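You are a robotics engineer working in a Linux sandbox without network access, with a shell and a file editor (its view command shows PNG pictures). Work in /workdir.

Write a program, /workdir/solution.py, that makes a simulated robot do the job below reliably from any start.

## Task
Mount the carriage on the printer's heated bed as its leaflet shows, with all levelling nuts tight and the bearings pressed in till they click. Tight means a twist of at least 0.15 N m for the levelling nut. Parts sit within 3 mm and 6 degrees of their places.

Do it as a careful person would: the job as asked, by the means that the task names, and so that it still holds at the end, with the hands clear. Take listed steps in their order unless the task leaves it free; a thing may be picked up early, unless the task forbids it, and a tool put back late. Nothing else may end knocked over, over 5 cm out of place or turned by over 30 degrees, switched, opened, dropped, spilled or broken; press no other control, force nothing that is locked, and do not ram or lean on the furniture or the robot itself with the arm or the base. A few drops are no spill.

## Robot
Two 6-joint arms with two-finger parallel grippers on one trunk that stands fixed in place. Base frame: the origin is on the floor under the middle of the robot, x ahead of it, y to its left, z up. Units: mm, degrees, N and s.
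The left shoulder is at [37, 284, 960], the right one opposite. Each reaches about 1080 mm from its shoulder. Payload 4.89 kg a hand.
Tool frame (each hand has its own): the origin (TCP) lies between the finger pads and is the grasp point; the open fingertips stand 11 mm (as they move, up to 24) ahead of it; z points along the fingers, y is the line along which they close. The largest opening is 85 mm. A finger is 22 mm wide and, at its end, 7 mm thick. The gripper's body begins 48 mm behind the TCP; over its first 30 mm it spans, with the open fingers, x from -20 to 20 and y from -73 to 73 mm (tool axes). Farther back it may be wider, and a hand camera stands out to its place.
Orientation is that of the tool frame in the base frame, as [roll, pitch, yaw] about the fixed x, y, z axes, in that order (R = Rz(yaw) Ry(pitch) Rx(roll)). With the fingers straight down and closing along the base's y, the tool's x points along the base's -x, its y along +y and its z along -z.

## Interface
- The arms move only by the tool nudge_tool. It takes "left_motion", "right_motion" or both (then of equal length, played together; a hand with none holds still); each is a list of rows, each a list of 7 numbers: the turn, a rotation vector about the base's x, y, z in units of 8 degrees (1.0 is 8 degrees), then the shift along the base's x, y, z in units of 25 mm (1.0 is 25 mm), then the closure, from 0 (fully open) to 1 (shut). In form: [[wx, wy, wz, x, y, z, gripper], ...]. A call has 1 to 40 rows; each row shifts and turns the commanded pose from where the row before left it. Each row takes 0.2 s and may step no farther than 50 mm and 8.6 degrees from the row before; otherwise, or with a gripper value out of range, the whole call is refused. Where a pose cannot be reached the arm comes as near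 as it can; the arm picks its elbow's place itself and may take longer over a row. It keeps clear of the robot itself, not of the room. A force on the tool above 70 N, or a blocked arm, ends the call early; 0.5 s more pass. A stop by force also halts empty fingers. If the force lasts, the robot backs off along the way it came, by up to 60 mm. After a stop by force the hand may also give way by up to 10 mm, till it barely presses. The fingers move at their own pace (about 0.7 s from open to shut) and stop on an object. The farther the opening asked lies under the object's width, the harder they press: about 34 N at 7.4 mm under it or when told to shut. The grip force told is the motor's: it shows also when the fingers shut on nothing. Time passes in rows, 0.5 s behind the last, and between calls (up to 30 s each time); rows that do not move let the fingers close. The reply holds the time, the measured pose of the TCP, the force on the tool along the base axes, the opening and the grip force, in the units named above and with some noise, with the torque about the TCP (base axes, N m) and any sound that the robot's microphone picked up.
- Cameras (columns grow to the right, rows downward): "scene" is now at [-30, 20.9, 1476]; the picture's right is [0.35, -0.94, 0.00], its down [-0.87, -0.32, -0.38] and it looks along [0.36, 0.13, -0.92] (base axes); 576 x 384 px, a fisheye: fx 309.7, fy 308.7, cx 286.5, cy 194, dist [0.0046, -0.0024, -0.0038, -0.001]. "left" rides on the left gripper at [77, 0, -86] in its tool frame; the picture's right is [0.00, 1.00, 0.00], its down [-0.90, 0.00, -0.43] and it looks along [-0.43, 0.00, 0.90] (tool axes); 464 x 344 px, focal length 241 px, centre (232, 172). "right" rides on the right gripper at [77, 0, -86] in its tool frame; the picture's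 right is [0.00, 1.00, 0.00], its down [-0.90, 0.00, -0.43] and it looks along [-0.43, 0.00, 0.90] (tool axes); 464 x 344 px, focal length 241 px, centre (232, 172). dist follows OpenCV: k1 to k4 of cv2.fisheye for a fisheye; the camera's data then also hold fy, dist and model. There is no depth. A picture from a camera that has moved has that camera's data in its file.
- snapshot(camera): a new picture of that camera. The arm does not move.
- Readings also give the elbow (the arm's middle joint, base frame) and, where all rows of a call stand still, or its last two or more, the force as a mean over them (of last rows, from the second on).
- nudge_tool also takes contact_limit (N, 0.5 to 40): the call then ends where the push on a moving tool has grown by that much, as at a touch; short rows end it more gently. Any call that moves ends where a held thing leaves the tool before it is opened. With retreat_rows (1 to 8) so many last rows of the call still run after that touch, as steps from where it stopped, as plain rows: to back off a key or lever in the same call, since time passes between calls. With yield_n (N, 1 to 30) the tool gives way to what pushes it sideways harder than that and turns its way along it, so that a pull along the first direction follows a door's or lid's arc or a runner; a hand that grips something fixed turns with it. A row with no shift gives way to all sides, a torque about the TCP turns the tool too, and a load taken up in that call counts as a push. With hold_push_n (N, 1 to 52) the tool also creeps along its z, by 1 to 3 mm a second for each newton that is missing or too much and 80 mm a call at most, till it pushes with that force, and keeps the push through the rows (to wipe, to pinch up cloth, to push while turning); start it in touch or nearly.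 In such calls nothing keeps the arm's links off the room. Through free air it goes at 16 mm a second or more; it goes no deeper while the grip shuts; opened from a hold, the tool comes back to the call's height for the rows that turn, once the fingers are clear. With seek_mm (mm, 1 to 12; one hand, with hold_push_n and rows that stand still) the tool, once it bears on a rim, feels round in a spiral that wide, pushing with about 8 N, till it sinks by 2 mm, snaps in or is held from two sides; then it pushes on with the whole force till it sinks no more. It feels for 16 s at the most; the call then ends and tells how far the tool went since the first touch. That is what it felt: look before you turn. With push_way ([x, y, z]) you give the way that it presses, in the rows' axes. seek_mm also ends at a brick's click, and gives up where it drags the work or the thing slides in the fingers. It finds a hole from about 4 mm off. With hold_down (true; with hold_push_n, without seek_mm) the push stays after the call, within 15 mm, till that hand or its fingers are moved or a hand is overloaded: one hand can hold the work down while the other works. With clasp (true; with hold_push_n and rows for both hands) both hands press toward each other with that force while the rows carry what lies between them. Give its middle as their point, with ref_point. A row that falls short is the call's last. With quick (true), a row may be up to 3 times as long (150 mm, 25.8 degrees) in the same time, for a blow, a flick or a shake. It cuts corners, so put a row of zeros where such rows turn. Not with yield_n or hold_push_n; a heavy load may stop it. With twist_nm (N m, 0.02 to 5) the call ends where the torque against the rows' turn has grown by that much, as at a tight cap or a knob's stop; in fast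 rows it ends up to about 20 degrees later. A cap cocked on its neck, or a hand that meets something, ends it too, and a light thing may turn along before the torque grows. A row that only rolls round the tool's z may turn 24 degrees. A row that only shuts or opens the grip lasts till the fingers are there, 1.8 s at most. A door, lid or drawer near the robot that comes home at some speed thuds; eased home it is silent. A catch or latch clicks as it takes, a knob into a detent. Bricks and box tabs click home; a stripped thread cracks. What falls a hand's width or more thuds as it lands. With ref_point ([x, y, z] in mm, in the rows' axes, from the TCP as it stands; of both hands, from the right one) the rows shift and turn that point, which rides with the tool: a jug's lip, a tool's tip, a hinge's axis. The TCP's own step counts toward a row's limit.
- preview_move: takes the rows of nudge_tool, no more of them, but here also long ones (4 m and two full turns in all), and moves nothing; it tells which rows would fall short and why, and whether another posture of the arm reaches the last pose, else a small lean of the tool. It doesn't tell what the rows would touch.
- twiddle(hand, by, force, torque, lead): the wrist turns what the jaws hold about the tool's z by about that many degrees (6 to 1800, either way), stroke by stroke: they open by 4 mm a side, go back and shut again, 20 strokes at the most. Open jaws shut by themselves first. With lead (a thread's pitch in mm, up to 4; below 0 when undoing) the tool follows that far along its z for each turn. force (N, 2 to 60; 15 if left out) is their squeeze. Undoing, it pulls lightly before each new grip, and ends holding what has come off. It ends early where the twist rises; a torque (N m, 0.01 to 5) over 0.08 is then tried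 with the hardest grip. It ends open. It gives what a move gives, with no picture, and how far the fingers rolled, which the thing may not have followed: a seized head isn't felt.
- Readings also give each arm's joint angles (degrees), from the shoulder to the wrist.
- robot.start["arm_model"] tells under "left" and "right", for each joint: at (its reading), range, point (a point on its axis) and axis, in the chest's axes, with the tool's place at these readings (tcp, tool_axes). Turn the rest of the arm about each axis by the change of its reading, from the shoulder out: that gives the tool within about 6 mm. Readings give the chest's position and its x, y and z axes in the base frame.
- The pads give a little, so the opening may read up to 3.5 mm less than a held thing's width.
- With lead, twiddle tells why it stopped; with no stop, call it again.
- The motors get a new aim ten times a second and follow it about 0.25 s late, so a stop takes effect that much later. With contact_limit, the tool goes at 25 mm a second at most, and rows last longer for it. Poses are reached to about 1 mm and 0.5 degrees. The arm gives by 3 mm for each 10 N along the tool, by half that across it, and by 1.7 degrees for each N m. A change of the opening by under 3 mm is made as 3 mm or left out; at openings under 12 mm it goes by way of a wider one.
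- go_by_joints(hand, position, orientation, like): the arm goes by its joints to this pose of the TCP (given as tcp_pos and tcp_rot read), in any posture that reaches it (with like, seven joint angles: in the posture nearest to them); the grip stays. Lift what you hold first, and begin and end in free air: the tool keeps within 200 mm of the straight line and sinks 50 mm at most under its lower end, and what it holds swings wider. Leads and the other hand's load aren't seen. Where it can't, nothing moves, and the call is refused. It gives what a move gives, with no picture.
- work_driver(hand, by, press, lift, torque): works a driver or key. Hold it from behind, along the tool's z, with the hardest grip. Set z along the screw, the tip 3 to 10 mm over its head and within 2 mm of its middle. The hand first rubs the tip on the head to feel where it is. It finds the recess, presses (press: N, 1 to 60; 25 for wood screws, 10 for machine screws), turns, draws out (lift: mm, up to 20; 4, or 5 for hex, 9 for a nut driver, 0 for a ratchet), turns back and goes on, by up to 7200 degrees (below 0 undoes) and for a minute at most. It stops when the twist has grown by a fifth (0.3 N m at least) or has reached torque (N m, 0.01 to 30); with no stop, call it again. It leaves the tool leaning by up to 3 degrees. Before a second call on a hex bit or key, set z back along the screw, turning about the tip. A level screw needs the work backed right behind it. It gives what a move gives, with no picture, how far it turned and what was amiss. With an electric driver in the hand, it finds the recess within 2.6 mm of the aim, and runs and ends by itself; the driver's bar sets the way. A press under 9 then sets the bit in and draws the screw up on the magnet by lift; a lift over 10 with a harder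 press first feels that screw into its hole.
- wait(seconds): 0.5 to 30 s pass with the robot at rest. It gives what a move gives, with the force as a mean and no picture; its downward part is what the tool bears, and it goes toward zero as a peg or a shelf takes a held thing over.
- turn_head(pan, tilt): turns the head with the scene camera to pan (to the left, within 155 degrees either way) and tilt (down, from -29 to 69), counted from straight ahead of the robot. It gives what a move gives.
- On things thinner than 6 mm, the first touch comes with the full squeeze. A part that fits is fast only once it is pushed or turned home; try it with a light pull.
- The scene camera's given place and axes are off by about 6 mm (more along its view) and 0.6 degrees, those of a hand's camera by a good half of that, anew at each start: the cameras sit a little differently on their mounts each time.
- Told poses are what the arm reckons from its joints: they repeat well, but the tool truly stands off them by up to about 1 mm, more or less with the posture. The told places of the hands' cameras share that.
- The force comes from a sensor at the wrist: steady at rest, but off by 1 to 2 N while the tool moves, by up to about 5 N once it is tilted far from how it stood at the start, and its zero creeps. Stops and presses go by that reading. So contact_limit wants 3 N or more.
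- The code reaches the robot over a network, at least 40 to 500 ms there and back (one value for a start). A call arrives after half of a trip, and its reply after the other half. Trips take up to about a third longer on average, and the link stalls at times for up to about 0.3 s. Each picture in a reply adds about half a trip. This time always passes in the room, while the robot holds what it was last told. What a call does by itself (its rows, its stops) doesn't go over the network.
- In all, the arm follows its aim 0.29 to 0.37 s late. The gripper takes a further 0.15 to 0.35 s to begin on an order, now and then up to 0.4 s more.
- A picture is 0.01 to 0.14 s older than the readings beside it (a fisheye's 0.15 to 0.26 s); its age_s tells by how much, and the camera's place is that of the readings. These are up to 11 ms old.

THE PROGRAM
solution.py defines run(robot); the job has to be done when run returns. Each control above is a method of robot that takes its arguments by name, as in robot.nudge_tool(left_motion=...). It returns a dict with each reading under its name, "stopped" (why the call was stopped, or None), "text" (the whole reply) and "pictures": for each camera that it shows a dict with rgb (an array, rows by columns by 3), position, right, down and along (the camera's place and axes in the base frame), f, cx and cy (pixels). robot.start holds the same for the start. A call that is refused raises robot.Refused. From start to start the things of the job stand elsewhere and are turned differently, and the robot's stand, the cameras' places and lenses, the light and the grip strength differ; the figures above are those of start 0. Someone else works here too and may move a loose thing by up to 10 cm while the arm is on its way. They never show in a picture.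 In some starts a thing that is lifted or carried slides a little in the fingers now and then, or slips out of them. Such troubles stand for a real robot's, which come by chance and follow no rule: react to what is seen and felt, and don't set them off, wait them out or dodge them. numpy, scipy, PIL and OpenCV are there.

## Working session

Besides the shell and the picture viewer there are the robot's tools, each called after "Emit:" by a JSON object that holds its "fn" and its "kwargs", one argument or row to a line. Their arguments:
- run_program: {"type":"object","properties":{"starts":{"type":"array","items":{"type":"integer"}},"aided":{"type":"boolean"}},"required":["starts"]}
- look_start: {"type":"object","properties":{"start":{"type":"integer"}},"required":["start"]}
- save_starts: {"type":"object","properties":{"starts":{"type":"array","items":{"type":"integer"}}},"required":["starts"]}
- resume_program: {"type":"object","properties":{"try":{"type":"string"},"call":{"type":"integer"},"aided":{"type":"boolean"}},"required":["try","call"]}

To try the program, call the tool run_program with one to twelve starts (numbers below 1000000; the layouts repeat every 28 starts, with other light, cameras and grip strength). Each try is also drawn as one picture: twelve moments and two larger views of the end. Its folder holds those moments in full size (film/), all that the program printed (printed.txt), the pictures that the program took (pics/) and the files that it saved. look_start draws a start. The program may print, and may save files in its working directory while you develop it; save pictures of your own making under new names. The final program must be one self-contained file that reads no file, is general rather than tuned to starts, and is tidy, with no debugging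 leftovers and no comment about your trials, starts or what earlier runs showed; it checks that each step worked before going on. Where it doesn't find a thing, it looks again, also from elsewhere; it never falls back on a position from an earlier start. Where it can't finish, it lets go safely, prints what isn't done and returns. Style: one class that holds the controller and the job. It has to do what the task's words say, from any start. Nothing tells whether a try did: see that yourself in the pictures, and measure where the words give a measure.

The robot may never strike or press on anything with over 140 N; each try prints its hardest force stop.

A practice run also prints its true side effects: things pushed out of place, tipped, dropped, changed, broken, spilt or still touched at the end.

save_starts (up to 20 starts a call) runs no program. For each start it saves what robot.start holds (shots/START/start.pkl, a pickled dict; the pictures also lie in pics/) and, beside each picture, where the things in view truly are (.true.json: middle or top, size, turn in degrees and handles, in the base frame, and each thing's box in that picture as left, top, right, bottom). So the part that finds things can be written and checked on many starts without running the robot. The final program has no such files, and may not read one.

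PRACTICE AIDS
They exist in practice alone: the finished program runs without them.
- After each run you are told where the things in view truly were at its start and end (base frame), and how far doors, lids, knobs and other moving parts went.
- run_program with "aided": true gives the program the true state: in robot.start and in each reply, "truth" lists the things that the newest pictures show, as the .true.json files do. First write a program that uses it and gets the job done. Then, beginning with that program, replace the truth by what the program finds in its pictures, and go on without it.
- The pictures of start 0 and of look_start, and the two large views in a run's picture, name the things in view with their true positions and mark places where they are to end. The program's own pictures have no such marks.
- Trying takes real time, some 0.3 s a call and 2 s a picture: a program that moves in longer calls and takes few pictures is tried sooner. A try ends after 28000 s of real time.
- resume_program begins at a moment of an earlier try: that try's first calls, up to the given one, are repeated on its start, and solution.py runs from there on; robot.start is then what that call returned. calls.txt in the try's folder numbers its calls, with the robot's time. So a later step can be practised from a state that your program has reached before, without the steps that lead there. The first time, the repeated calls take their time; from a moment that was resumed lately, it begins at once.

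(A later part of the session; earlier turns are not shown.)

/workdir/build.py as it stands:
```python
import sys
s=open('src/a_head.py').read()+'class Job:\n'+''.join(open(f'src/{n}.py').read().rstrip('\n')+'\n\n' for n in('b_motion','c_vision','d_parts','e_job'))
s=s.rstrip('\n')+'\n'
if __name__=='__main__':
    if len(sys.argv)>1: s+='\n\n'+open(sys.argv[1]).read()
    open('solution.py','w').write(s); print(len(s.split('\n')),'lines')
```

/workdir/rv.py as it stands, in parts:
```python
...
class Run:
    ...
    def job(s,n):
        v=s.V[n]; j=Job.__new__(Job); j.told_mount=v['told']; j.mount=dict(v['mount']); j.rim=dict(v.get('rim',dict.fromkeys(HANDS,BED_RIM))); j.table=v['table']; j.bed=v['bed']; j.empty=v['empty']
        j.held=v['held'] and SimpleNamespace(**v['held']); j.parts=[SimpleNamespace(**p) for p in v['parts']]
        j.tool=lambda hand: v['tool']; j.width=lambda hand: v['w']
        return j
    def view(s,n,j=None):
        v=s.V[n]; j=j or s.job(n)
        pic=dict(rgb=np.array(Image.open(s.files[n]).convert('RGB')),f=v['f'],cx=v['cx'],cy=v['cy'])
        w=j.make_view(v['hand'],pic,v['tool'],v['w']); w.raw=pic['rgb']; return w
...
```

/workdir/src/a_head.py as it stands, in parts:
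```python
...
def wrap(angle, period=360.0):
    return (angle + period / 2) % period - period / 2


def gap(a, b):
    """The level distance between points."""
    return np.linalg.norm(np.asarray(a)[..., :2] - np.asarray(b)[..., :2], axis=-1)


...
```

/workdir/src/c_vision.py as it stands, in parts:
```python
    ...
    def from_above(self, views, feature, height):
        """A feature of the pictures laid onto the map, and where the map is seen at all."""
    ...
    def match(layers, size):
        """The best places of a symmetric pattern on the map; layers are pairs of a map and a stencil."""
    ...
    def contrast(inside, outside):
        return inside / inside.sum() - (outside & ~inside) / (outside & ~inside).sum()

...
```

View /workdir/v.png

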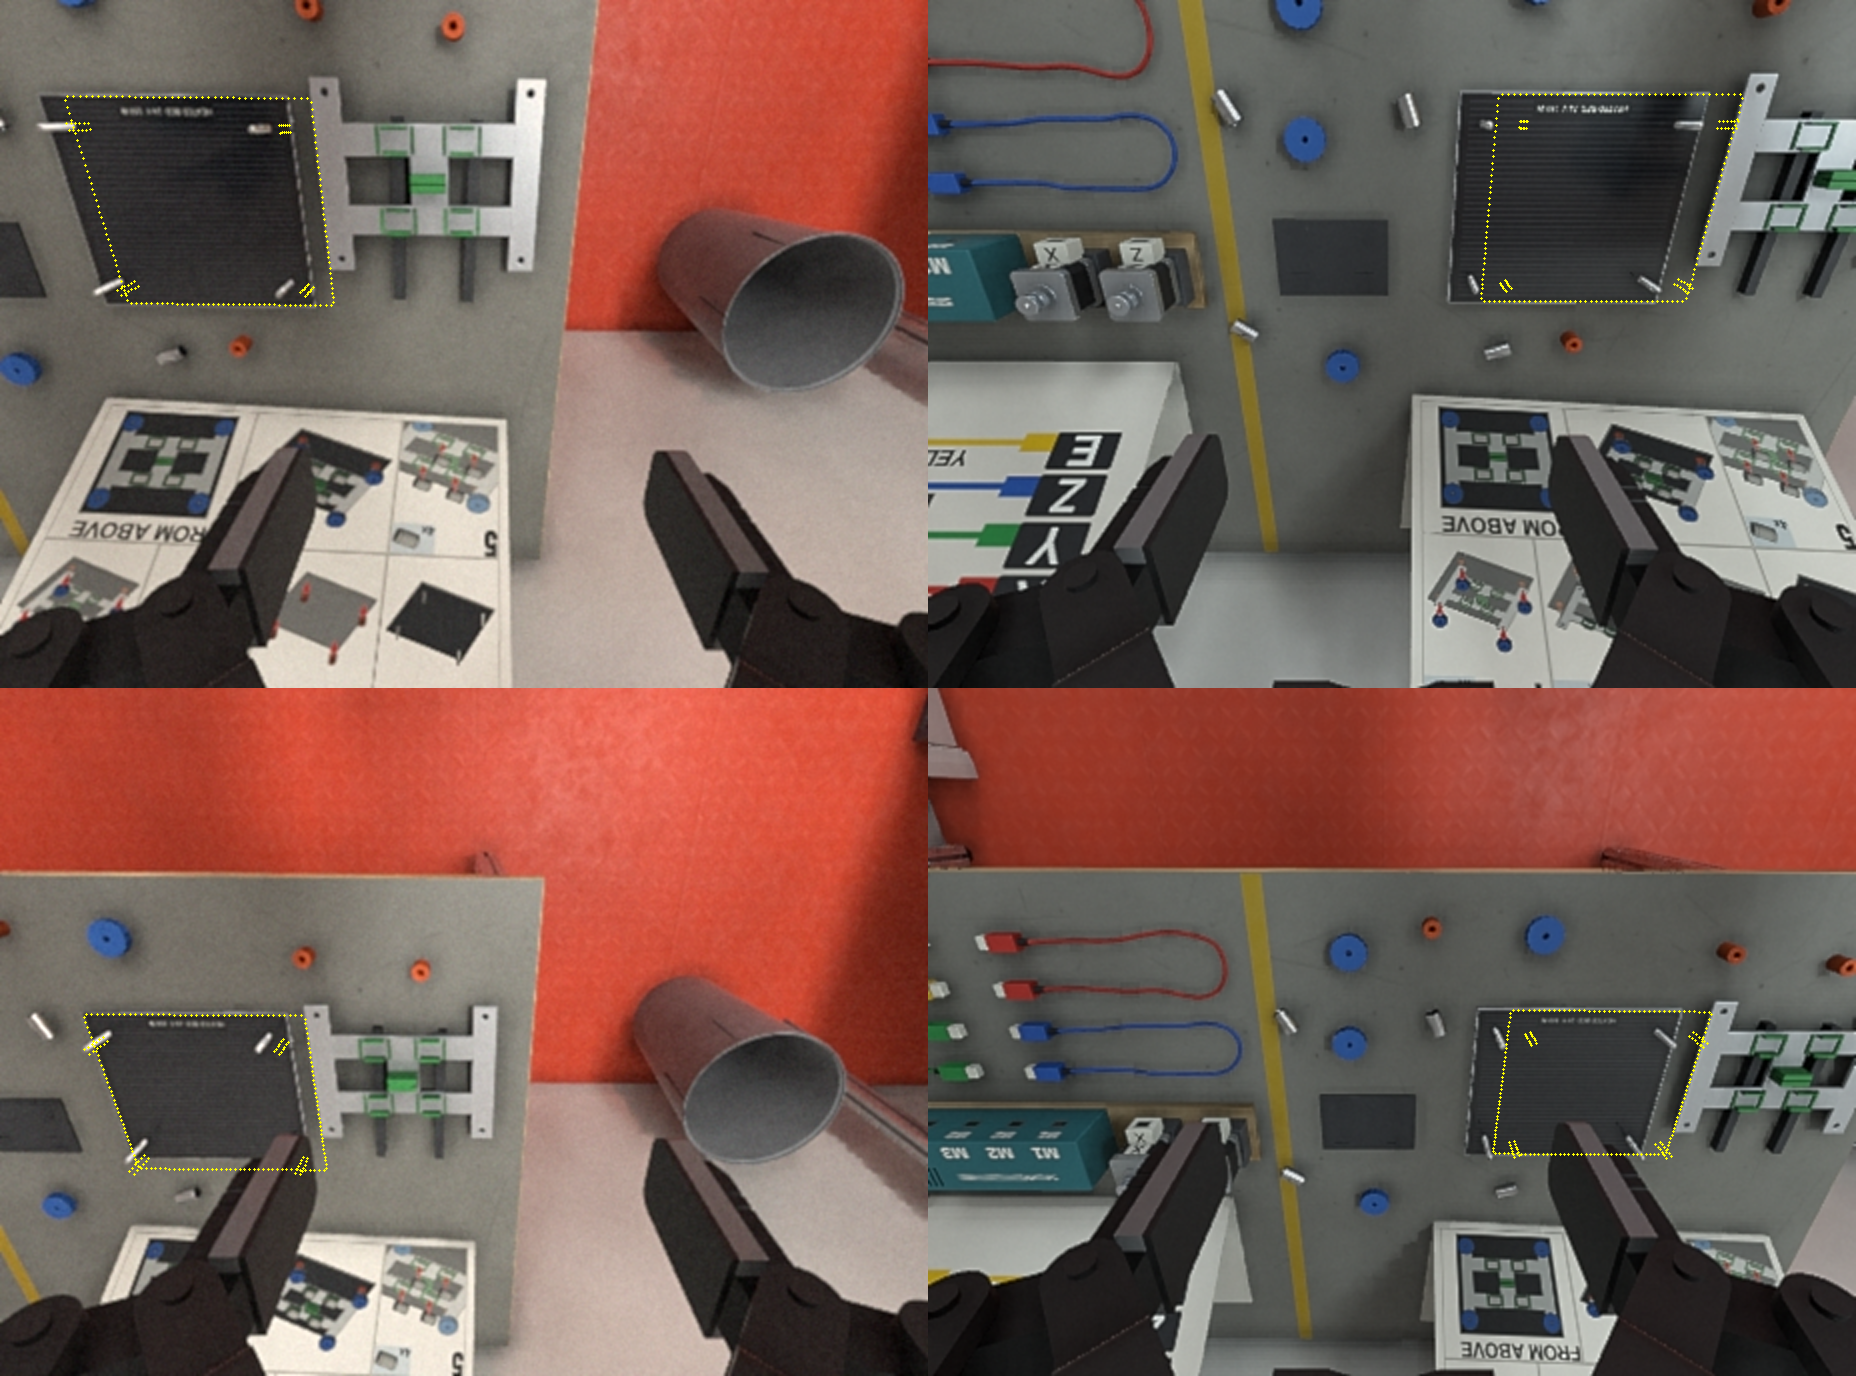

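```bash
cd /workdir; cat > t31.py <<'EOF'
from rv import *
for name in ['026_start%d'%s for s in range(84,96)]+['019_start%d'%s for s in (56,57,61,64,72,76)]:
    R=Run(name); j=R.job(5); views=[R.view(n,j) for n in range(6)]; height=745
    t=[t for V in R.V[:6] for t in V['truth'] if t['name']=='heated bed'][0]
    shade,_=j.from_above(views,j.shade,height); out=[]
    for cap in (9,0.1,0,-0.1):
        places=j.match([(-np.minimum(shade,cap), lambda x, y: j.contrast((x < 100) & (y < 90), (x < 120) & (y < 110)))], 164)
        k=min(range(4),key=lambda k:gap(places[k][0],t['centre'])+2*abs(wrap(places[k][1]-t['yaw'],180)))
        out.append('%d:%4.0f/%3.0f'%(k,gap(places[k][0],t['centre']),wrap(places[k][1]-t['yaw'],180)))
    print(name[-2:],*out)
EOF
python3 t31.py
```

```text
84 0:   4/ -1 0:   4/ -1 0:   4/ -1 0:   4/ -1
85 0:   4/  2 0:   4/  2 0:   4/ -2 0:   4/ -2
86 0:   6/  1 0:   6/  1 0:   6/  1 0:   6/  1
87 0:   8/  2 0:   8/  2 0:   4/  2 0:   4/  2
88 0:   4/ -1 0:   4/ -1 0:   4/ -1 0:   4/ -1
89 0:   3/ -2 0:   3/ -2 0:   3/ -2 0:   3/ -2
90 0:   3/  1 0:   3/  1 0:   3/  1 0:   3/  1
91 0:   5/ -1 0:   5/ -1 0:   5/ -1 0:   5/ -1
92 0:   2/  1 0:   2/  1 0:   2/  1 0:   2/  1
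93 0:  23/ -2 0:   6/ -2 0:   6/ -2 0:   6/ -2
94 0:   4/  1 0:   4/  1 0:   4/  1 0:   4/  1
95 0:   4/  0 0:   4/  0 0:   4/  0 0:   7/  0
56 0:   3/ -1 0:   3/ -1 0:   7/ -1 0:   7/ -1
57 0:   5/  2 0:   5/  2 0:   5/  2 0:   5/ -2
61 0:   1/ -2 0:   1/ -2 0:   1/ -2 0:   1/ -2
64 0:   6/  1 0:   6/  1 0:   7/  1 0:   7/  1
72 0:   6/  0 0:   6/  0 0:  11/  0 0:  10/  0
76 0:   6/ -2 0:   6/ -2 0:   6/  2 0:   6/  2
```

```bash
cd /workdir && ls && wc -l src/*.py dev.py build.py && cat src/a_head.py
```

```text
att.py
build.py
cal.pkl
data.py
dev.py
geo.py
lib.py
m1.txt
m2.txt
mkexp.py
mock.py
pics
prog.py
reach.py
res.pkl
runs
rv.py
sh.py
sheet.py
shots
solution.py
src
st.py
start0
summ.py
t1.py
t10.py
t11.py
t12.py
t13.py
t14.py
t15.py
t16.py
t17.py
t18.py
t19.py
t2.py
t20.py
t21.py
t22.py
t23.py
t24.py
t25.py
t26.py
t27.py
t28.py
t29.py
t3.py
t30.py
t31.py
t4.py
t5.py
t6.py
t7.py
t8.py
t9.py
v.png
v1.png
v2.png
v3.png
vt.py
x1.py
x2.py
x3.py
  183 src/a_head.py
  156 src/b_motion.py
  249 src/c_vision.py
  170 src/d_parts.py
  511 src/e_job.py
   74 dev.py
    6 build.py
 1349 total
"""Mounts the carriage on a printer's heated bed: spacers, carriage, levelling nuts, bearings."""
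from itertools import product
from types import SimpleNamespace

import cv2
import numpy as np
from scipy.spatial.transform import Rotation

# Lengths are in mm, angles in degrees, poses are 4 x 4 matrices in the base frame.
HANDS = ("left", "right")
SIDE = {"left": 1, "right": -1}
UP = np.array([0.0, 0.0, 1.0])
DOWN = np.diag([-1.0, 1.0, -1.0, 1.0])
FULL_OPENING = 85.0
STRETCH = 808.0
SPIN = 166.0
BENCH_HEIGHT = 740.0
TRAVEL_HEIGHT = 100.0
TOO_COSTLY = 1000.0
BLOOM = 0.6  # pixels by which a thin bright line spreads to each side

# The bed's origin is the middle of its top face, the carriage's the middle of its plate's top face.
CORNERS = np.array([(1, 1, 0), (-1, 1, 0), (-1, -1, 0), (1, -1, 0)], float)
BED_HALF = np.array([100.0, 90.0, 0.0])
BED_THICKNESS = 5.0
BED_RIM = 1.2
SCREWS = CORNERS * (80, 66, 0)
CLIPS = CORNERS * (27, 32, 0)
PLATE_HALF = np.array([91.0, 76.0, 0.0])
PLATE_THICKNESS = 4.0
PLATE_ON_BED = 22.0
SEAL_RADIUS = 5.8
HOLE_RADIUS = 2.6
TIGHT = 0.18
TIGHT_AIM = 0.23

# The parts in the leaflet's order. A small part's origin is the middle of the cylinder that it shows.
#   lying: the origin's height at rest; places: where it belongs on the bed; width: what the fingers hold;
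#   tips: the fingertips' height from the origin; entry: how far above its place it may first meet something;
#   slack: how far above its place it may stop when it goes on rightly; boxes: what it hides in a picture.
KINDS = {
    "spacer": SimpleNamespace(
        radius=8.0, length=18.0, channel="red", lying=9.0, places=SCREWS + 9 * UP, width=16.0, tips=-5.0,
        entry=34.0, slack=2.0, boxes=[((-9, -9, -9), (9, 9, 10))]),
    "carriage": SimpleNamespace(
        lying=16.0, places=[PLATE_ON_BED * UP], width=14.0, tips=3.0, entry=17.0, slack=2.5,
        boxes=[((67, -78, -5), (93, 78, 1)), ((-93, -78, -5), (-67, 78, 1)), ((-69, 18, -5), (69, 46, 1)),
               ((-69, -46, -5), (69, -18, 1)), ((-44, -44, 0), (44, 44, 18))]),
    "nut": SimpleNamespace(
        radius=16.6, length=10.0, channel="blue", lying=9.0, places=SCREWS + (PLATE_ON_BED + 9) * UP, width=34.0,
        tips=-4.5, entry=12.0, slack=7.5, boxes=[((-18, -18, -9), (18, 18, 10))]),
    "bearing": SimpleNamespace(
        radius=7.5, length=24.0, channel="steel", lying=7.5, places=CLIPS + (PLATE_ON_BED + 7.2) * UP, width=24.0,
        tips=-2.5, entry=12.0, slack=1.8, boxes=[((-8, -13, -8), (8, 13, 8))]),
}

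# The map of the bench: a grid in the base frame.
CELL = 2.0
GRID = np.stack(np.meshgrid(np.arange(150, 1300, CELL), np.arange(-700, 700, CELL), indexing="ij"), -1)


def pose(position=(0, 0, 0), yaw=0.0, lean=(0, 0)):
    """A pose turned by yaw about the vertical and then leant by a level rotation vector."""
    matrix = np.eye(4)
    turn = Rotation.from_rotvec([*lean, 0], degrees=True) * Rotation.from_euler("z", yaw, degrees=True)
    matrix[:3, :3] = turn.as_matrix()
    matrix[:3, 3] = position
    return matrix


def split(matrix):
    """The position, yaw and lean from which pose() makes this matrix."""
    axis = np.cross(UP, matrix[:3, 2])
    lean = axis / max(np.linalg.norm(axis), 1e-9) * np.degrees(np.arccos(np.clip(matrix[2, 2], -1, 1)))
    level = pose(lean=-lean[:2]) @ matrix
    return matrix[:3, 3].copy(), np.degrees(np.arctan2(level[1, 0], level[0, 0])), lean[:2]


def carry(matrix, points):
    return np.asarray(points, float) @ matrix[:3, :3].T + matrix[:3, 3]


def shifted(matrix, shift):
    """A copy of a pose, moved along the base's axes."""
    matrix = matrix.copy()
    matrix[..., :3, 3] += shift
    return matrix


def wrap(angle, period=360.0):
    return (angle + period / 2) % period - period / 2


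def gap(a, b):
    """The level distance between points."""
    return np.linalg.norm(np.asarray(a)[..., :2] - np.asarray(b)[..., :2], axis=-1)


def box(low, high):
    return np.array(list(product(*zip(low, high))), float)


def polygon_edge(corners, step=5.0):
    """Samples of a level polygon's edge as pairs of points, with the brighter side on their left."""
    samples = []
    for a, b in zip(corners, np.roll(corners, -1, 0)):
        length = np.linalg.norm(b - a)
        way = (b - a) / length
        samples += [(a + t * way, a + (t + 0.1) * way) for t in np.linspace(3, length - 3, int(length / step))]
    return np.array(samples, float)


def circle_edge(centre, radius, count=16):
    angles = np.linspace(0, 2 * np.pi, count, endpoint=False)[:, None] + [0, 0.01]
    return centre + radius * np.stack([np.cos(angles), np.sin(angles), 0 * angles], -1)


def cylinder_edge(centre, axis, radius, length, eye, arc=12, side=6):
    """Samples of a cylinder's silhouette as seen from the eye, with the cylinder on their left."""
    along = (eye - centre) @ axis
    axis = axis if along >= 0 else -axis
    near = eye - centre - abs(along) * axis
    distance = max(np.linalg.norm(near), 1e-6)
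    near /= distance
    limb = np.arccos(min(radius / distance, 1.0))
    far_cap = abs(along) > length / 2
    ticks = (np.arange(arc) + 0.5)[:, None] / arc + [0, 0.002]
    steps = (np.arange(side) + 0.5)[:, None] / side + [0, 0.002]
    pieces = [(limb * (2 * ticks - 1), 0 * ticks - 0.5), (0 * steps + limb, steps - 0.5),
              (limb + ticks * (2 * np.pi - 2 * limb if far_cap else -2 * limb), 0 * ticks + 0.5),
              (0 * steps - limb, 0.5 - steps)]
    angle, height = (np.concatenate(column)[..., None] for column in zip(*pieces))
    return centre + radius * (np.cos(angle) * near + np.sin(angle) * np.cross(axis, near)) + length * height * axis


def flat(points):
    return np.array([(x, y, 0) for x, y in points], float)


BED_EDGE = polygon_edge((CORNERS * BED_HALF)[::-1])
HALF_PLATE = [(69, -44), (69, -76), (91, -76), (91, 76), (69, 76), (69, 44)]
PLATE_EDGE = np.concatenate(
    [polygon_edge(np.concatenate([flat(HALF_PLATE), -flat(HALF_PLATE)]))]
    + [polygon_edge(sign * flat([(15, -20), (15, 20), (69, 20), (69, -20)])) for sign in (1, -1)])
PLATE_HOLES = np.concatenate([circle_edge(screw, 3.4, 12)[:, ::-1] for screw in SCREWS])


def fingertip(opening):
    """How far the fingertips stand ahead of the TCP."""
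    return np.sqrt(57.15 ** 2 - (opening / 2 - 5.4) ** 2) - 32.5


def hand_outline(opening):
    """Points on the outside of the fingers, the gripper and its camera, in the tool frame."""
    half, tip = opening / 2, fingertip(opening)
    quarter = [(11, half, tip), (11, half + 7, tip), (0, half + 3, tip), (12, half + 16, tip - 25),
               (15, half + 32, -32), (20, 70, -65), (45, 45, -120), (55, 55, -240)]
    return np.concatenate([(np.array(quarter)[:, None] * (CORNERS + UP)).reshape(-1, 3),
                           box((57, -20, -110), (97, 20, -70))])


def grips(kind):
    """The ways to hold a thing: the tool's pose in its frame, the width held, a cost, and if it can be fitted so."""
    shape = KINDS[kind]
    yaws = {"carriage": (0, 180), "bearing": (0, 180, 75, 90, 105, 255, 270, 285)}.get(kind, range(0, 360, 15))
    found = []
    for yaw, lean in product(yaws, range(-35, 36, 5)):
        across = kind == "bearing" and yaw % 180 > 0
        width = 2 * shape.radius if across else shape.width
        final = kind == "carriage" or not (lean or across)
        tips = shape.tips if final else -5.0
        # A leaning hand takes the thing near the lower corner of its pads.
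        aside = 11 * lean / 50
        slope = np.radians(abs(lean))
        depth = fingertip(width) + (tips + (11 - abs(aside)) * np.sin(slope)) / np.cos(slope)
        tool = pose(yaw=yaw) @ pose(lean=(0, lean)) @ DOWN @ pose((aside, 0, -depth))
        found.append((tool, width, abs(lean) / 2 + across * (4 + abs(wrap(yaw, 90)) / 2), final))
    return SimpleNamespace(**dict(zip(("tool", "width", "cost", "final"), map(np.array, zip(*found)))))


GRIPS = {kind: grips(kind) for kind in KINDS}
```

```bash
cd /workdir && cat src/b_motion.py
```

```text
    """Drives the two arms, finds the things with the hand cameras and follows the leaflet."""

    def __init__(self, robot):
        self.robot = robot
        self.reading = robot.start
        self.opening = {hand: FULL_OPENING for hand in HANDS}
        self.told_mount = {hand: np.linalg.inv(self.tool(hand)) @ self.told_camera(robot.start["pictures"][hand])
                           for hand in HANDS}
        self.mount = dict(self.told_mount)
        self.rim = dict.fromkeys(HANDS, BED_RIM)
        self.calibrated = False
        self.table = BENCH_HEIGHT
        self.bed = self.bench = self.bench_colour = self.held = self.unconfirmed = None
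        self.clutter = np.zeros(GRID.shape[:2])
        self.parts = []
        self.misses = []
        self.empty = {kind: list(range(len(shape.places))) for kind, shape in KINDS.items()}
        self.unchecked_nuts = []

    # ------------------------------------------------------------------ the arms' readings and reach

    def tool(self, hand):
        matrix = pose(self.reading[f"{hand}_tcp_pos"])
        matrix[:3, :3] = Rotation.from_euler("xyz", self.reading[f"{hand}_tcp_rot"], degrees=True).as_matrix()
        return matrix

    def height(self, hand):
        return self.reading[f"{hand}_tcp_pos"][2]

    def width(self, hand):
        return self.reading[f"{hand}_grip_width"]

    def twist(self, hand):
        return self.reading[f"{hand}_wrist_torque"][2]

    @staticmethod
    def posture(hand, tools):
        """How far the arm stretches for these poses, and how far its last joint is spun from the middle."""
        x, y, z, position = np.moveaxis(tools[..., :3, :], -1, 0)
        wrist = position - 242 * z - (60, 420 * SIDE[hand], 960)
        radius = np.maximum(np.linalg.norm(wrist[..., :2], axis=-1), 135)
        heading = np.arctan2(wrist[..., 1], wrist[..., 0]) + SIDE[hand] * np.arcsin(134 / radius)
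        across = np.stack([-np.sin(heading), np.cos(heading), 0 * heading], -1)
        link = np.cross(z, across)
        link /= np.linalg.norm(link, axis=-1, keepdims=True)
        stretch = np.linalg.norm(np.cross(wrist - 100 * link, across), axis=-1)
        return stretch, np.degrees(np.arctan2(-(y * link).sum(-1), -(x * link).sum(-1)))

    def strain(self, hand, tools):
        """What these poses cost the arm."""
        stretch, spin = self.posture(hand, tools)
        beyond = (stretch > STRETCH) | (abs(spin) > SPIN)
        return TOO_COSTLY * beyond + np.maximum(stretch - STRETCH + 12, 0) / 3 + abs(spin) / 40

    def within_reach(self, hand, tool):
        """The pose, drawn toward the arm's foot as far as need be."""
        inward = np.array([60, 420 * SIDE[hand], tool[2, 3]]) - tool[:3, 3]
        while self.posture(hand, tool)[0] > STRETCH:
            tool = shifted(tool, inward / 400)
        return tool

    def upright(self, hand, position, spin=0.0):
        """A pose with the fingers straight down, at or near the position."""
        tool = self.within_reach(hand, pose(position) @ DOWN)
        return pose(tool[:3, 3], spin - self.posture(hand, tool)[1]) @ DOWN

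    # ------------------------------------------------------------------ moving

    def row(self, hand, turn=(0, 0, 0), shift=(0, 0, 0)):
        numbers = [*np.divide(turn, 8), *np.divide(shift, 25), 1 - self.opening[hand] / FULL_OPENING]
        return np.round(numbers, 5).tolist()

    def play(self, rows, **options):
        """Plays the hands' rows; tells whether a touch or twist that the options ask for ended them."""
        for first in range(0, min(map(len, rows.values())), 40):
            motions = {f"{hand}_motion": motion[first:first + 40] for hand, motion in rows.items()}
            self.reading = self.robot.nudge_tool(**motions, **options)
            stopped = self.reading["stopped"]
            if stopped and (not options or "left the tool" in stopped):
                raise RuntimeError(stopped)
            if stopped:
                return True
        return False

    def path(self, hand, start, goal, pace=42.0, least=1):
        """Poses, a row apart, from one pose to another, turning the way round that the wrist allows."""
        first, last = (np.hstack(split(tool @ DOWN)) for tool in (start, goal))
        spin = self.posture(hand, goal)[1] - self.posture(hand, start)[1]
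        last[3] = first[3] + spin + wrap(last[3] - first[3] - spin)
        change = last - first
        count = int(np.ceil(max(least, np.linalg.norm(change[:3]) / pace, np.linalg.norm(change[3:]) / 8)))
        return np.array([pose(step[:3], step[3], step[4:]) @ DOWN for step in np.linspace(first, last, count + 1)])

    def rows(self, hand, poses):
        return [self.row(hand, Rotation.from_matrix(b[:3, :3] @ a[:3, :3].T).as_rotvec(degrees=True), (b - a)[:3, 3])
                for a, b in zip(poses, poses[1:])]

    def move(self, hand, goal, pace):
        self.play({hand: self.rows(hand, self.path(hand, self.tool(hand), goal, pace))})

    def move_together(self, goals, pace=42.0):
        count = max(len(self.path(hand, self.tool(hand), goal, pace)) - 1 for hand, goal in goals.items())
        self.play({hand: self.rows(hand, self.path(hand, self.tool(hand), goal, np.inf, count))
                   for hand, goal in goals.items()})

    def raised(self, hand, tool, height=TRAVEL_HEIGHT):
        return self.within_reach(hand, shifted(tool, UP * max(self.table + height - tool[2, 3], 0)))

    def rise(self, hand):
        if self.height(hand) < self.table + TRAVEL_HEIGHT - 10:
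            self.move(hand, self.raised(hand, self.tool(hand)), pace=20)

    def cross(self, hand, goal):
        """Goes to a pose at the travelling height or above, by the lowest way that passes all tall things."""
        self.rise(hand)
        start, ways = self.tool(hand), []
        for height in (0, 140, 180, 230):
            stops = [start, self.raised(hand, start, height), self.raised(hand, goal, height), goal]
            legs = [self.path(hand, a, b)[1:] for a, b in zip(stops, stops[1:]) if not np.allclose(a, b)]
            poses = np.concatenate([[start], *legs])
            ways.append((self.clash(poses, self.opening[hand], self.clutter).max() + height / 100, poses))
        self.play({hand: self.rows(hand, min(ways, key=lambda way: way[0])[1])})
        if np.linalg.norm(self.tool(hand)[:3, 3] - goal[:3, 3]) > 8:
            raise RuntimeError(f"the {hand} hand fell short of its goal")

    def park(self, hand):
        home = pose((380, 400 * SIDE[hand], self.table + 300)) @ DOWN
        if gap(self.tool(hand)[:3, 3], home[:3, 3]) > 20:
            self.cross(hand, home)

    def travel(self, hand, goal):
        """Goes to over the goal, with the other hand out of the way."""
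        self.park(HANDS[hand == "left"])
        self.cross(hand, self.raised(hand, goal))

    def settle(self, hand, goal, tolerance, arm=20.0):
        """Corrects the pose till points this far from the tool's axis are that near their level places."""
        points = CORNERS * arm / np.sqrt(2)
        aim = goal
        for attempt in range(10):
            over = self.path(hand, self.tool(hand), shifted(aim, 5 * UP), pace=20)
            self.play({hand: self.rows(hand, [*over, shifted(aim, 2.5 * UP), aim])})
            if gap(carry(self.tool(hand), points), carry(goal, points)).max() < tolerance * (1 + attempt / 12):
                return
            aim = shifted(goal, (self.tool(hand) - goal)[:3, 3] * (0.5, 0.5, 0))

    def feel(self, hand, height, way=UP, pace=2.0, force=4.0):
        """Comes down against `way` till a touch, to that height at the most; tells whether it touched."""
        shift = way * (height - self.height(hand)) / way[2]
        count = int(np.linalg.norm(shift) / pace) + 1
        return self.play({hand: [self.row(hand, shift=shift / count)] * count}, contact_limit=force)

    def set_fingers(self, opening, *hands):
        self.opening.update(dict.fromkeys(hands, opening))
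        self.play({hand: [self.row(hand)] * 2 for hand in hands})
```

```bash
cd /workdir && cat src/c_vision.py
```

```text
    # ------------------------------------------------------------------ pictures

    def look(self, hand):
        self.reading = self.robot.wait(seconds=0.5)
        picture = self.robot.snapshot(camera=hand)["pictures"][hand]
        return self.make_view(hand, picture, self.tool(hand), self.width(hand))

    def make_view(self, hand, picture, tool, opening):
        """A picture with its colour channels, the tool's pose and a mask of what the fingers hide."""
        rgb = cv2.GaussianBlur(picture["rgb"].astype(np.float32), (0, 0), 0.6)
        red, green, blue = cv2.split(rgb)
        view = SimpleNamespace(
            hand=hand, tool=tool, f=picture["f"], centre=np.array([picture["cx"], picture["cy"]]) - 0.5, rgb=rgb,
            grey=rgb.mean(2), red=red - green, blue=blue - red, steel=80 * np.log(rgb.min(2) + 10),
            clear=np.ones(rgb.shape[:2], np.uint8))
        half, tip = opening / 2, fingertip(opening)
        for sign in (1, -1):
            for low, high in (((-13, half - 2, -25), (13, half + 10, tip + 2)),
                              ((-15, half + 4, -60), (15, half + 20, tip - 24)),
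                              ((-20, half - 6, -60), (18, half + 36, tip - 46))):
                self.hide(view, carry(view.tool, box(low, high) * (1, sign, 1)))
        self.hide(view, carry(view.tool, box((-22, -60, -70), (20, 60, -50))))
        return view

    @staticmethod
    def told_camera(picture):
        camera = pose(picture["position"])
        axes = np.array([picture["right"], picture["down"], picture["along"]], float).T
        camera[:3, :3] = Rotation.from_matrix(axes).as_matrix()
        return camera

    def camera(self, view):
        return view.tool @ self.mount[view.hand]

    def project(self, view, points):
        local = carry(np.linalg.inv(self.camera(view)), points)
        return view.centre + view.f * local[..., :2] / np.maximum(local[..., 2:], 1.0)

    def cast(self, view, pixel, height):
        """Where the ray through a pixel meets a level plane."""
        camera = self.camera(view)
        ray = camera[:3, :3] @ [*((pixel - view.centre) / view.f), 1.0]
        return camera[:3, 3] + ray * (height - camera[2, 3]) / min(ray[2], -0.05)

    def hide(self, view, points):
        hull = cv2.convexHull(np.round(self.project(view, points)).astype(np.int32))
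        cv2.fillConvexPoly(view.clear, hull, 0)

    def without(self, view, things):
        """A copy of a view with these things, pairs of a kind and a pose, masked."""
        view = SimpleNamespace(**{**vars(view), "clear": view.clear.copy()})
        for kind, thing in things:
            for low, high in KINDS[kind].boxes:
                self.hide(view, carry(thing, box(low, high)))
        return view

    @staticmethod
    def sample(image, pixels, outside=0.0):
        grid = pixels.astype(np.float32).reshape(len(pixels), -1, 2)
        values = cv2.remap(image, grid, None, cv2.INTER_LINEAR, borderValue=(outside,) * 3)
        return values.reshape(pixels.shape[:-1] + image.shape[2:])

    def from_above(self, views, feature, height):
        """A feature of the pictures laid onto the map, and where the map is seen at all."""
        points = np.dstack([GRID, np.full(GRID.shape[:2], height)])
        total, weights = 0.0, 0.0
        for view in views:
            pixels = self.project(view, points)
            distance = np.linalg.norm(points - self.camera(view)[:3, 3], axis=2)
            weight = self.sample(view.clear, pixels) * (300 / distance) ** 4 * (distance < 900)
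            total = total + weight * self.sample(feature(view).astype(np.float32), pixels)
            weights = weights + weight
        return (total / np.maximum(weights, 1e-9)).astype(np.float32), weights > 0

    # ------------------------------------------------------------------ fitting outlines to edges

    def trace(self, view, samples):
        """An outline's pixels, and its normals toward the brighter side."""
        pixels = self.project(view, samples)
        way = pixels[:, 1] - pixels[:, 0]
        return pixels[:, 0], way[:, ::-1] * (1, -1) / np.maximum(np.linalg.norm(way, axis=1, keepdims=True), 1e-9)

    def find_edges(self, view, samples, channel, reach, masked):
        """For each sample of an outline: its normal in the picture, the edge's place on it, its weight."""
        pixels, normal = self.trace(view, samples)
        offsets = np.arange(-reach - 1, reach + 1.1, 0.5)
        line = pixels[:, None] + offsets[:, None] * normal[:, None]
        clear = view.clear if masked else np.ones_like(view.clear)
        seen = self.sample(clear, line[:, [0, len(offsets) // 2, -1]]).all(1)
        profile = self.sample(getattr(view, channel), line)
        slope = profile[:, 2:] - profile[:, :-2]
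        best = 1 + np.argmax(slope[:, 1:-1] * (1 - 0.4 * (offsets[2:-2] / reach) ** 2), 1)
        before, peak, after = (slope[np.arange(len(best)), best + k] for k in (-1, 0, 1))
        shift = offsets[best + 1] + np.clip(0.25 * (after - before) / np.maximum(2 * peak - before - after, 1e-6), -0.5, 0.5)
        weight = seen * np.clip((peak - 3) / 6, 0, 1)
        return normal, (normal * pixels).sum(1) + shift, weight, seen

    def fit(self, views, outline, spread, channel="grey", reaches=(8, 4, 2, 2), masked=True):
        """Finds the numbers, near zero by `spread`, at which outline(numbers, view) lies on edges.

        Returns them with the share of the visible samples that lie on an edge and the count of those.
        """
        spread = np.array(spread, float)
        numbers = np.zeros(len(spread))
        for reach in reaches:
            found = [self.find_edges(view, outline(numbers, view), channel, reach, masked) for view in views]
            normal, place, weight, seen = (np.concatenate(column) for column in zip(*found))

            def miss(values):
                pixels = [self.project(view, outline(values, view)[:, 0]) for view in views]
                return (normal * np.concatenate(pixels)).sum(1) - place

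            residual = miss(numbers)
            slopes = np.stack([(miss(numbers + step) - residual) / 0.01 for step in 0.01 * np.eye(len(spread))], 1)
            change = np.zeros(len(spread))
            for scale in np.geomspace(reach, reach / 4, 6):
                trust = weight / (1 + ((residual + slopes @ change) / scale) ** 2) ** 2
                change = -np.linalg.solve((slopes.T * trust) @ slopes + np.diag(spread ** -2),
                                          (slopes.T * trust) @ residual + numbers / spread ** 2)
            numbers = numbers + change
        hits = ((abs(residual + slopes @ change) < 1.0) * weight).sum()
        return numbers, hits / max(seen.sum(), 1), hits

    def fit_pose(self, views, edge, guess, spread, **options):
        """Fits a thing's pose; `spread` is for x, y, z, yaw and the two leans, with 0 for what is known."""
        position, yaw, lean = split(guess)
        free = np.flatnonzero(spread)

        def moved(numbers):
            change = np.zeros(6)
            change[free] = numbers
            return pose(position + change[:3], yaw + change[3], lean + change[4:])

        numbers, share, hits = self.fit(views, lambda numbers, view: edge(moved(numbers), view),
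                                        np.array(spread)[free], **options)
        return moved(numbers), share, hits

    def bed_edge(self, bed, view):
        """The edge of the bed's dark face inside its bright rim, and the sides of its screws."""
        eye = carry(np.linalg.inv(bed), self.camera(view)[:3, 3])
        rim = self.rim[view.hand] + BLOOM * np.linalg.norm(BED_EDGE - eye, axis=2, keepdims=True) / view.f
        screws = [cylinder_edge(screw + 18 * UP, UP, 2.5, 28.0, eye, arc=0) for screw in SCREWS]
        return carry(bed, np.concatenate([BED_EDGE * (1 - rim / (BED_HALF + UP)), *screws]))

    def plate_edge(self, carriage, view):
        """The silhouette of the carriage's plate: the lower edge of each wall that faces the camera."""
        eye = carry(np.linalg.inv(carriage), self.camera(view)[:3, 3])
        facing = np.cross(PLATE_EDGE[:, 1] - PLATE_EDGE[:, 0], eye - PLATE_EDGE[:, 0])[:, None, 2:] < 0
        return carry(carriage, np.concatenate([PLATE_EDGE - PLATE_THICKNESS * facing * UP, PLATE_HOLES]))

    def part_edge(self, kind):
        """A part's silhouette; a bearing's with the dark seal at the end that faces the camera."""
        shape = KINDS[kind]

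        def edge(part, view):
            eye = self.camera(view)[:3, 3]
            axis = part[:3, 1 if kind == "bearing" else 2]
            outline = cylinder_edge(part[:3, 3], axis, shape.radius, shape.length, eye)
            if kind != "bearing":
                return outline
            end = 1 if (eye - part[:3, 3]) @ axis > 0 else -1
            seal = circle_edge(UP * shape.length / 2, SEAL_RADIUS, 24)[:, ::-1]
            return np.concatenate([outline[:18], outline[30:], carry(part @ pose(lean=(-90 * end, 0)), seal)])

        return edge

    def held_edge(self, kind):
        """What the fingers leave in sight of a spacer or a nut: its near rim, its far rim and its hole."""
        hole = circle_edge(UP * KINDS[kind].length / 2, HOLE_RADIUS)[:, ::-1]

        def edge(part, view):
            outline = self.part_edge(kind)(part, view)
            return np.concatenate([outline[3:9], outline[21:27], carry(part, hole)])

        return edge

    # ------------------------------------------------------------------ finding the bed and the carriage

    @staticmethod
    def match(layers, size):
        """The best places of a symmetric pattern on the map; layers are pairs of a map and a stencil."""
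        local = np.stack(np.mgrid[-size:size + 1:2 * CELL, -size:size + 1:2 * CELL], -1)
        maps = [cv2.GaussianBlur(layer, (0, 0), 1.0)[::2, ::2] for layer, _ in layers]
        found = []
        for yaw in range(0, 180, 4):
            x, y = abs(local @ pose(yaw=yaw)[:2, :2]).transpose(2, 0, 1)
            score = sum(cv2.filter2D(layer, -1, stencil(x, y).astype(np.float32), borderType=cv2.BORDER_CONSTANT)
                        for layer, (_, stencil) in zip(maps, layers))
            i, j = np.unravel_index(score.argmax(), score.shape)
            found.append((score[i, j], GRID[2 * i, 2 * j], yaw))
        best = []
        for _, place, yaw in sorted(found, key=lambda entry: -entry[0]):
            if all(gap(place, other) > 30 or abs(wrap(yaw - turn, 180)) > 20 for other, turn in best):
                best.append((place, yaw))
        return best[:4]

    @staticmethod
    def contrast(inside, outside):
        return inside / inside.sum() - (outside & ~inside) / (outside & ~inside).sum()

    @staticmethod
    def shade(view):
        """Brightness against the picture's usual one, with coloured things left out."""
        plain = view.rgb.max(2) < 1.5 * view.rgb.min(2) + 5
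        usual = np.median(view.grey[plain & (view.clear > 0)])
        return np.clip(np.log((view.grey + 1) / usual), -0.6, 0.6) * plain

    def search_bed(self, views):
        height = self.table + BED_THICKNESS
        shade, _ = self.from_above(views, self.shade, height)
        places = self.match([(-shade, lambda x, y: self.contrast((x < 100) & (y < 90), (x < 120) & (y < 110)))], 164)
        guesses = [pose([*place, height], yaw) for place, yaw in places] + [self.bed] * (self.bed is not None)
        fits = [self.fit_pose([view], self.bed_edge, guess, (20, 20, 10, 5, 0, 0)) for guess, view in product(guesses, views)]
        fits = [found for found in fits if found[1] > 0.65 and found[2] > 70]
        return max(fits, key=lambda found: found[1] * found[2])[0] if fits else None

    def search_carriage(self, views, height):
        def green(view):
            return view.rgb[..., 1] > 1.25 * view.rgb[..., [0, 2]].max(2) + 4

        def plate(x, y):
            inside = (x < 91) & (y < 76) & ((x > 69) | ((y < 44) & ((y > 20) | (x < 15))))
            return self.contrast(inside, (x < 103) & (y < 88))

        def clips(x, y):
            return 2 * self.contrast((x > 12) & (x < 42) & (y > 20) & (y < 44) | (x < 14) & (y < 7), (x < 70) & (y < 70))

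        layers = [(self.from_above(views, self.shade, height)[0], plate), (self.from_above(views, green, height + 4)[0], clips)]
        fits = [self.fit_pose([view], self.plate_edge, pose([*place, height], yaw), (20, 20, 5, 5, 2, 2))
                for place, yaw in self.match(layers, 140) for view in views]
        fits = [found for found in fits if found[1] > 0.55 and found[2] > 90]
        return max(fits, key=lambda found: found[1] * found[2])[0] if fits else None

    def fit_camera(self, hand, views):
        """Corrects a camera's place on its hand from views of the bed at different turns of the wrist."""
        position, yaw, _ = split(self.bed)

        def outline(numbers, view):
            correction = pose(numbers[:3])
            correction[:3, :3] = Rotation.from_rotvec(numbers[3:6], degrees=True).as_matrix()
            self.mount[hand] = self.told_mount[hand] @ correction
            self.bed = pose(position + [*numbers[6:8], 0], yaw + numbers[8])
            self.rim[hand] = BED_RIM + numbers[9]
            return self.bed_edge(self.bed, view)

        numbers, share, _ = self.fit(views, outline, (4, 4, 4, 0.5, 0.5, 0.5, 20, 20, 5, 0.3), reaches=(12, 8, 4, 2, 2))
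        outline(numbers, views[0])
        return share
```

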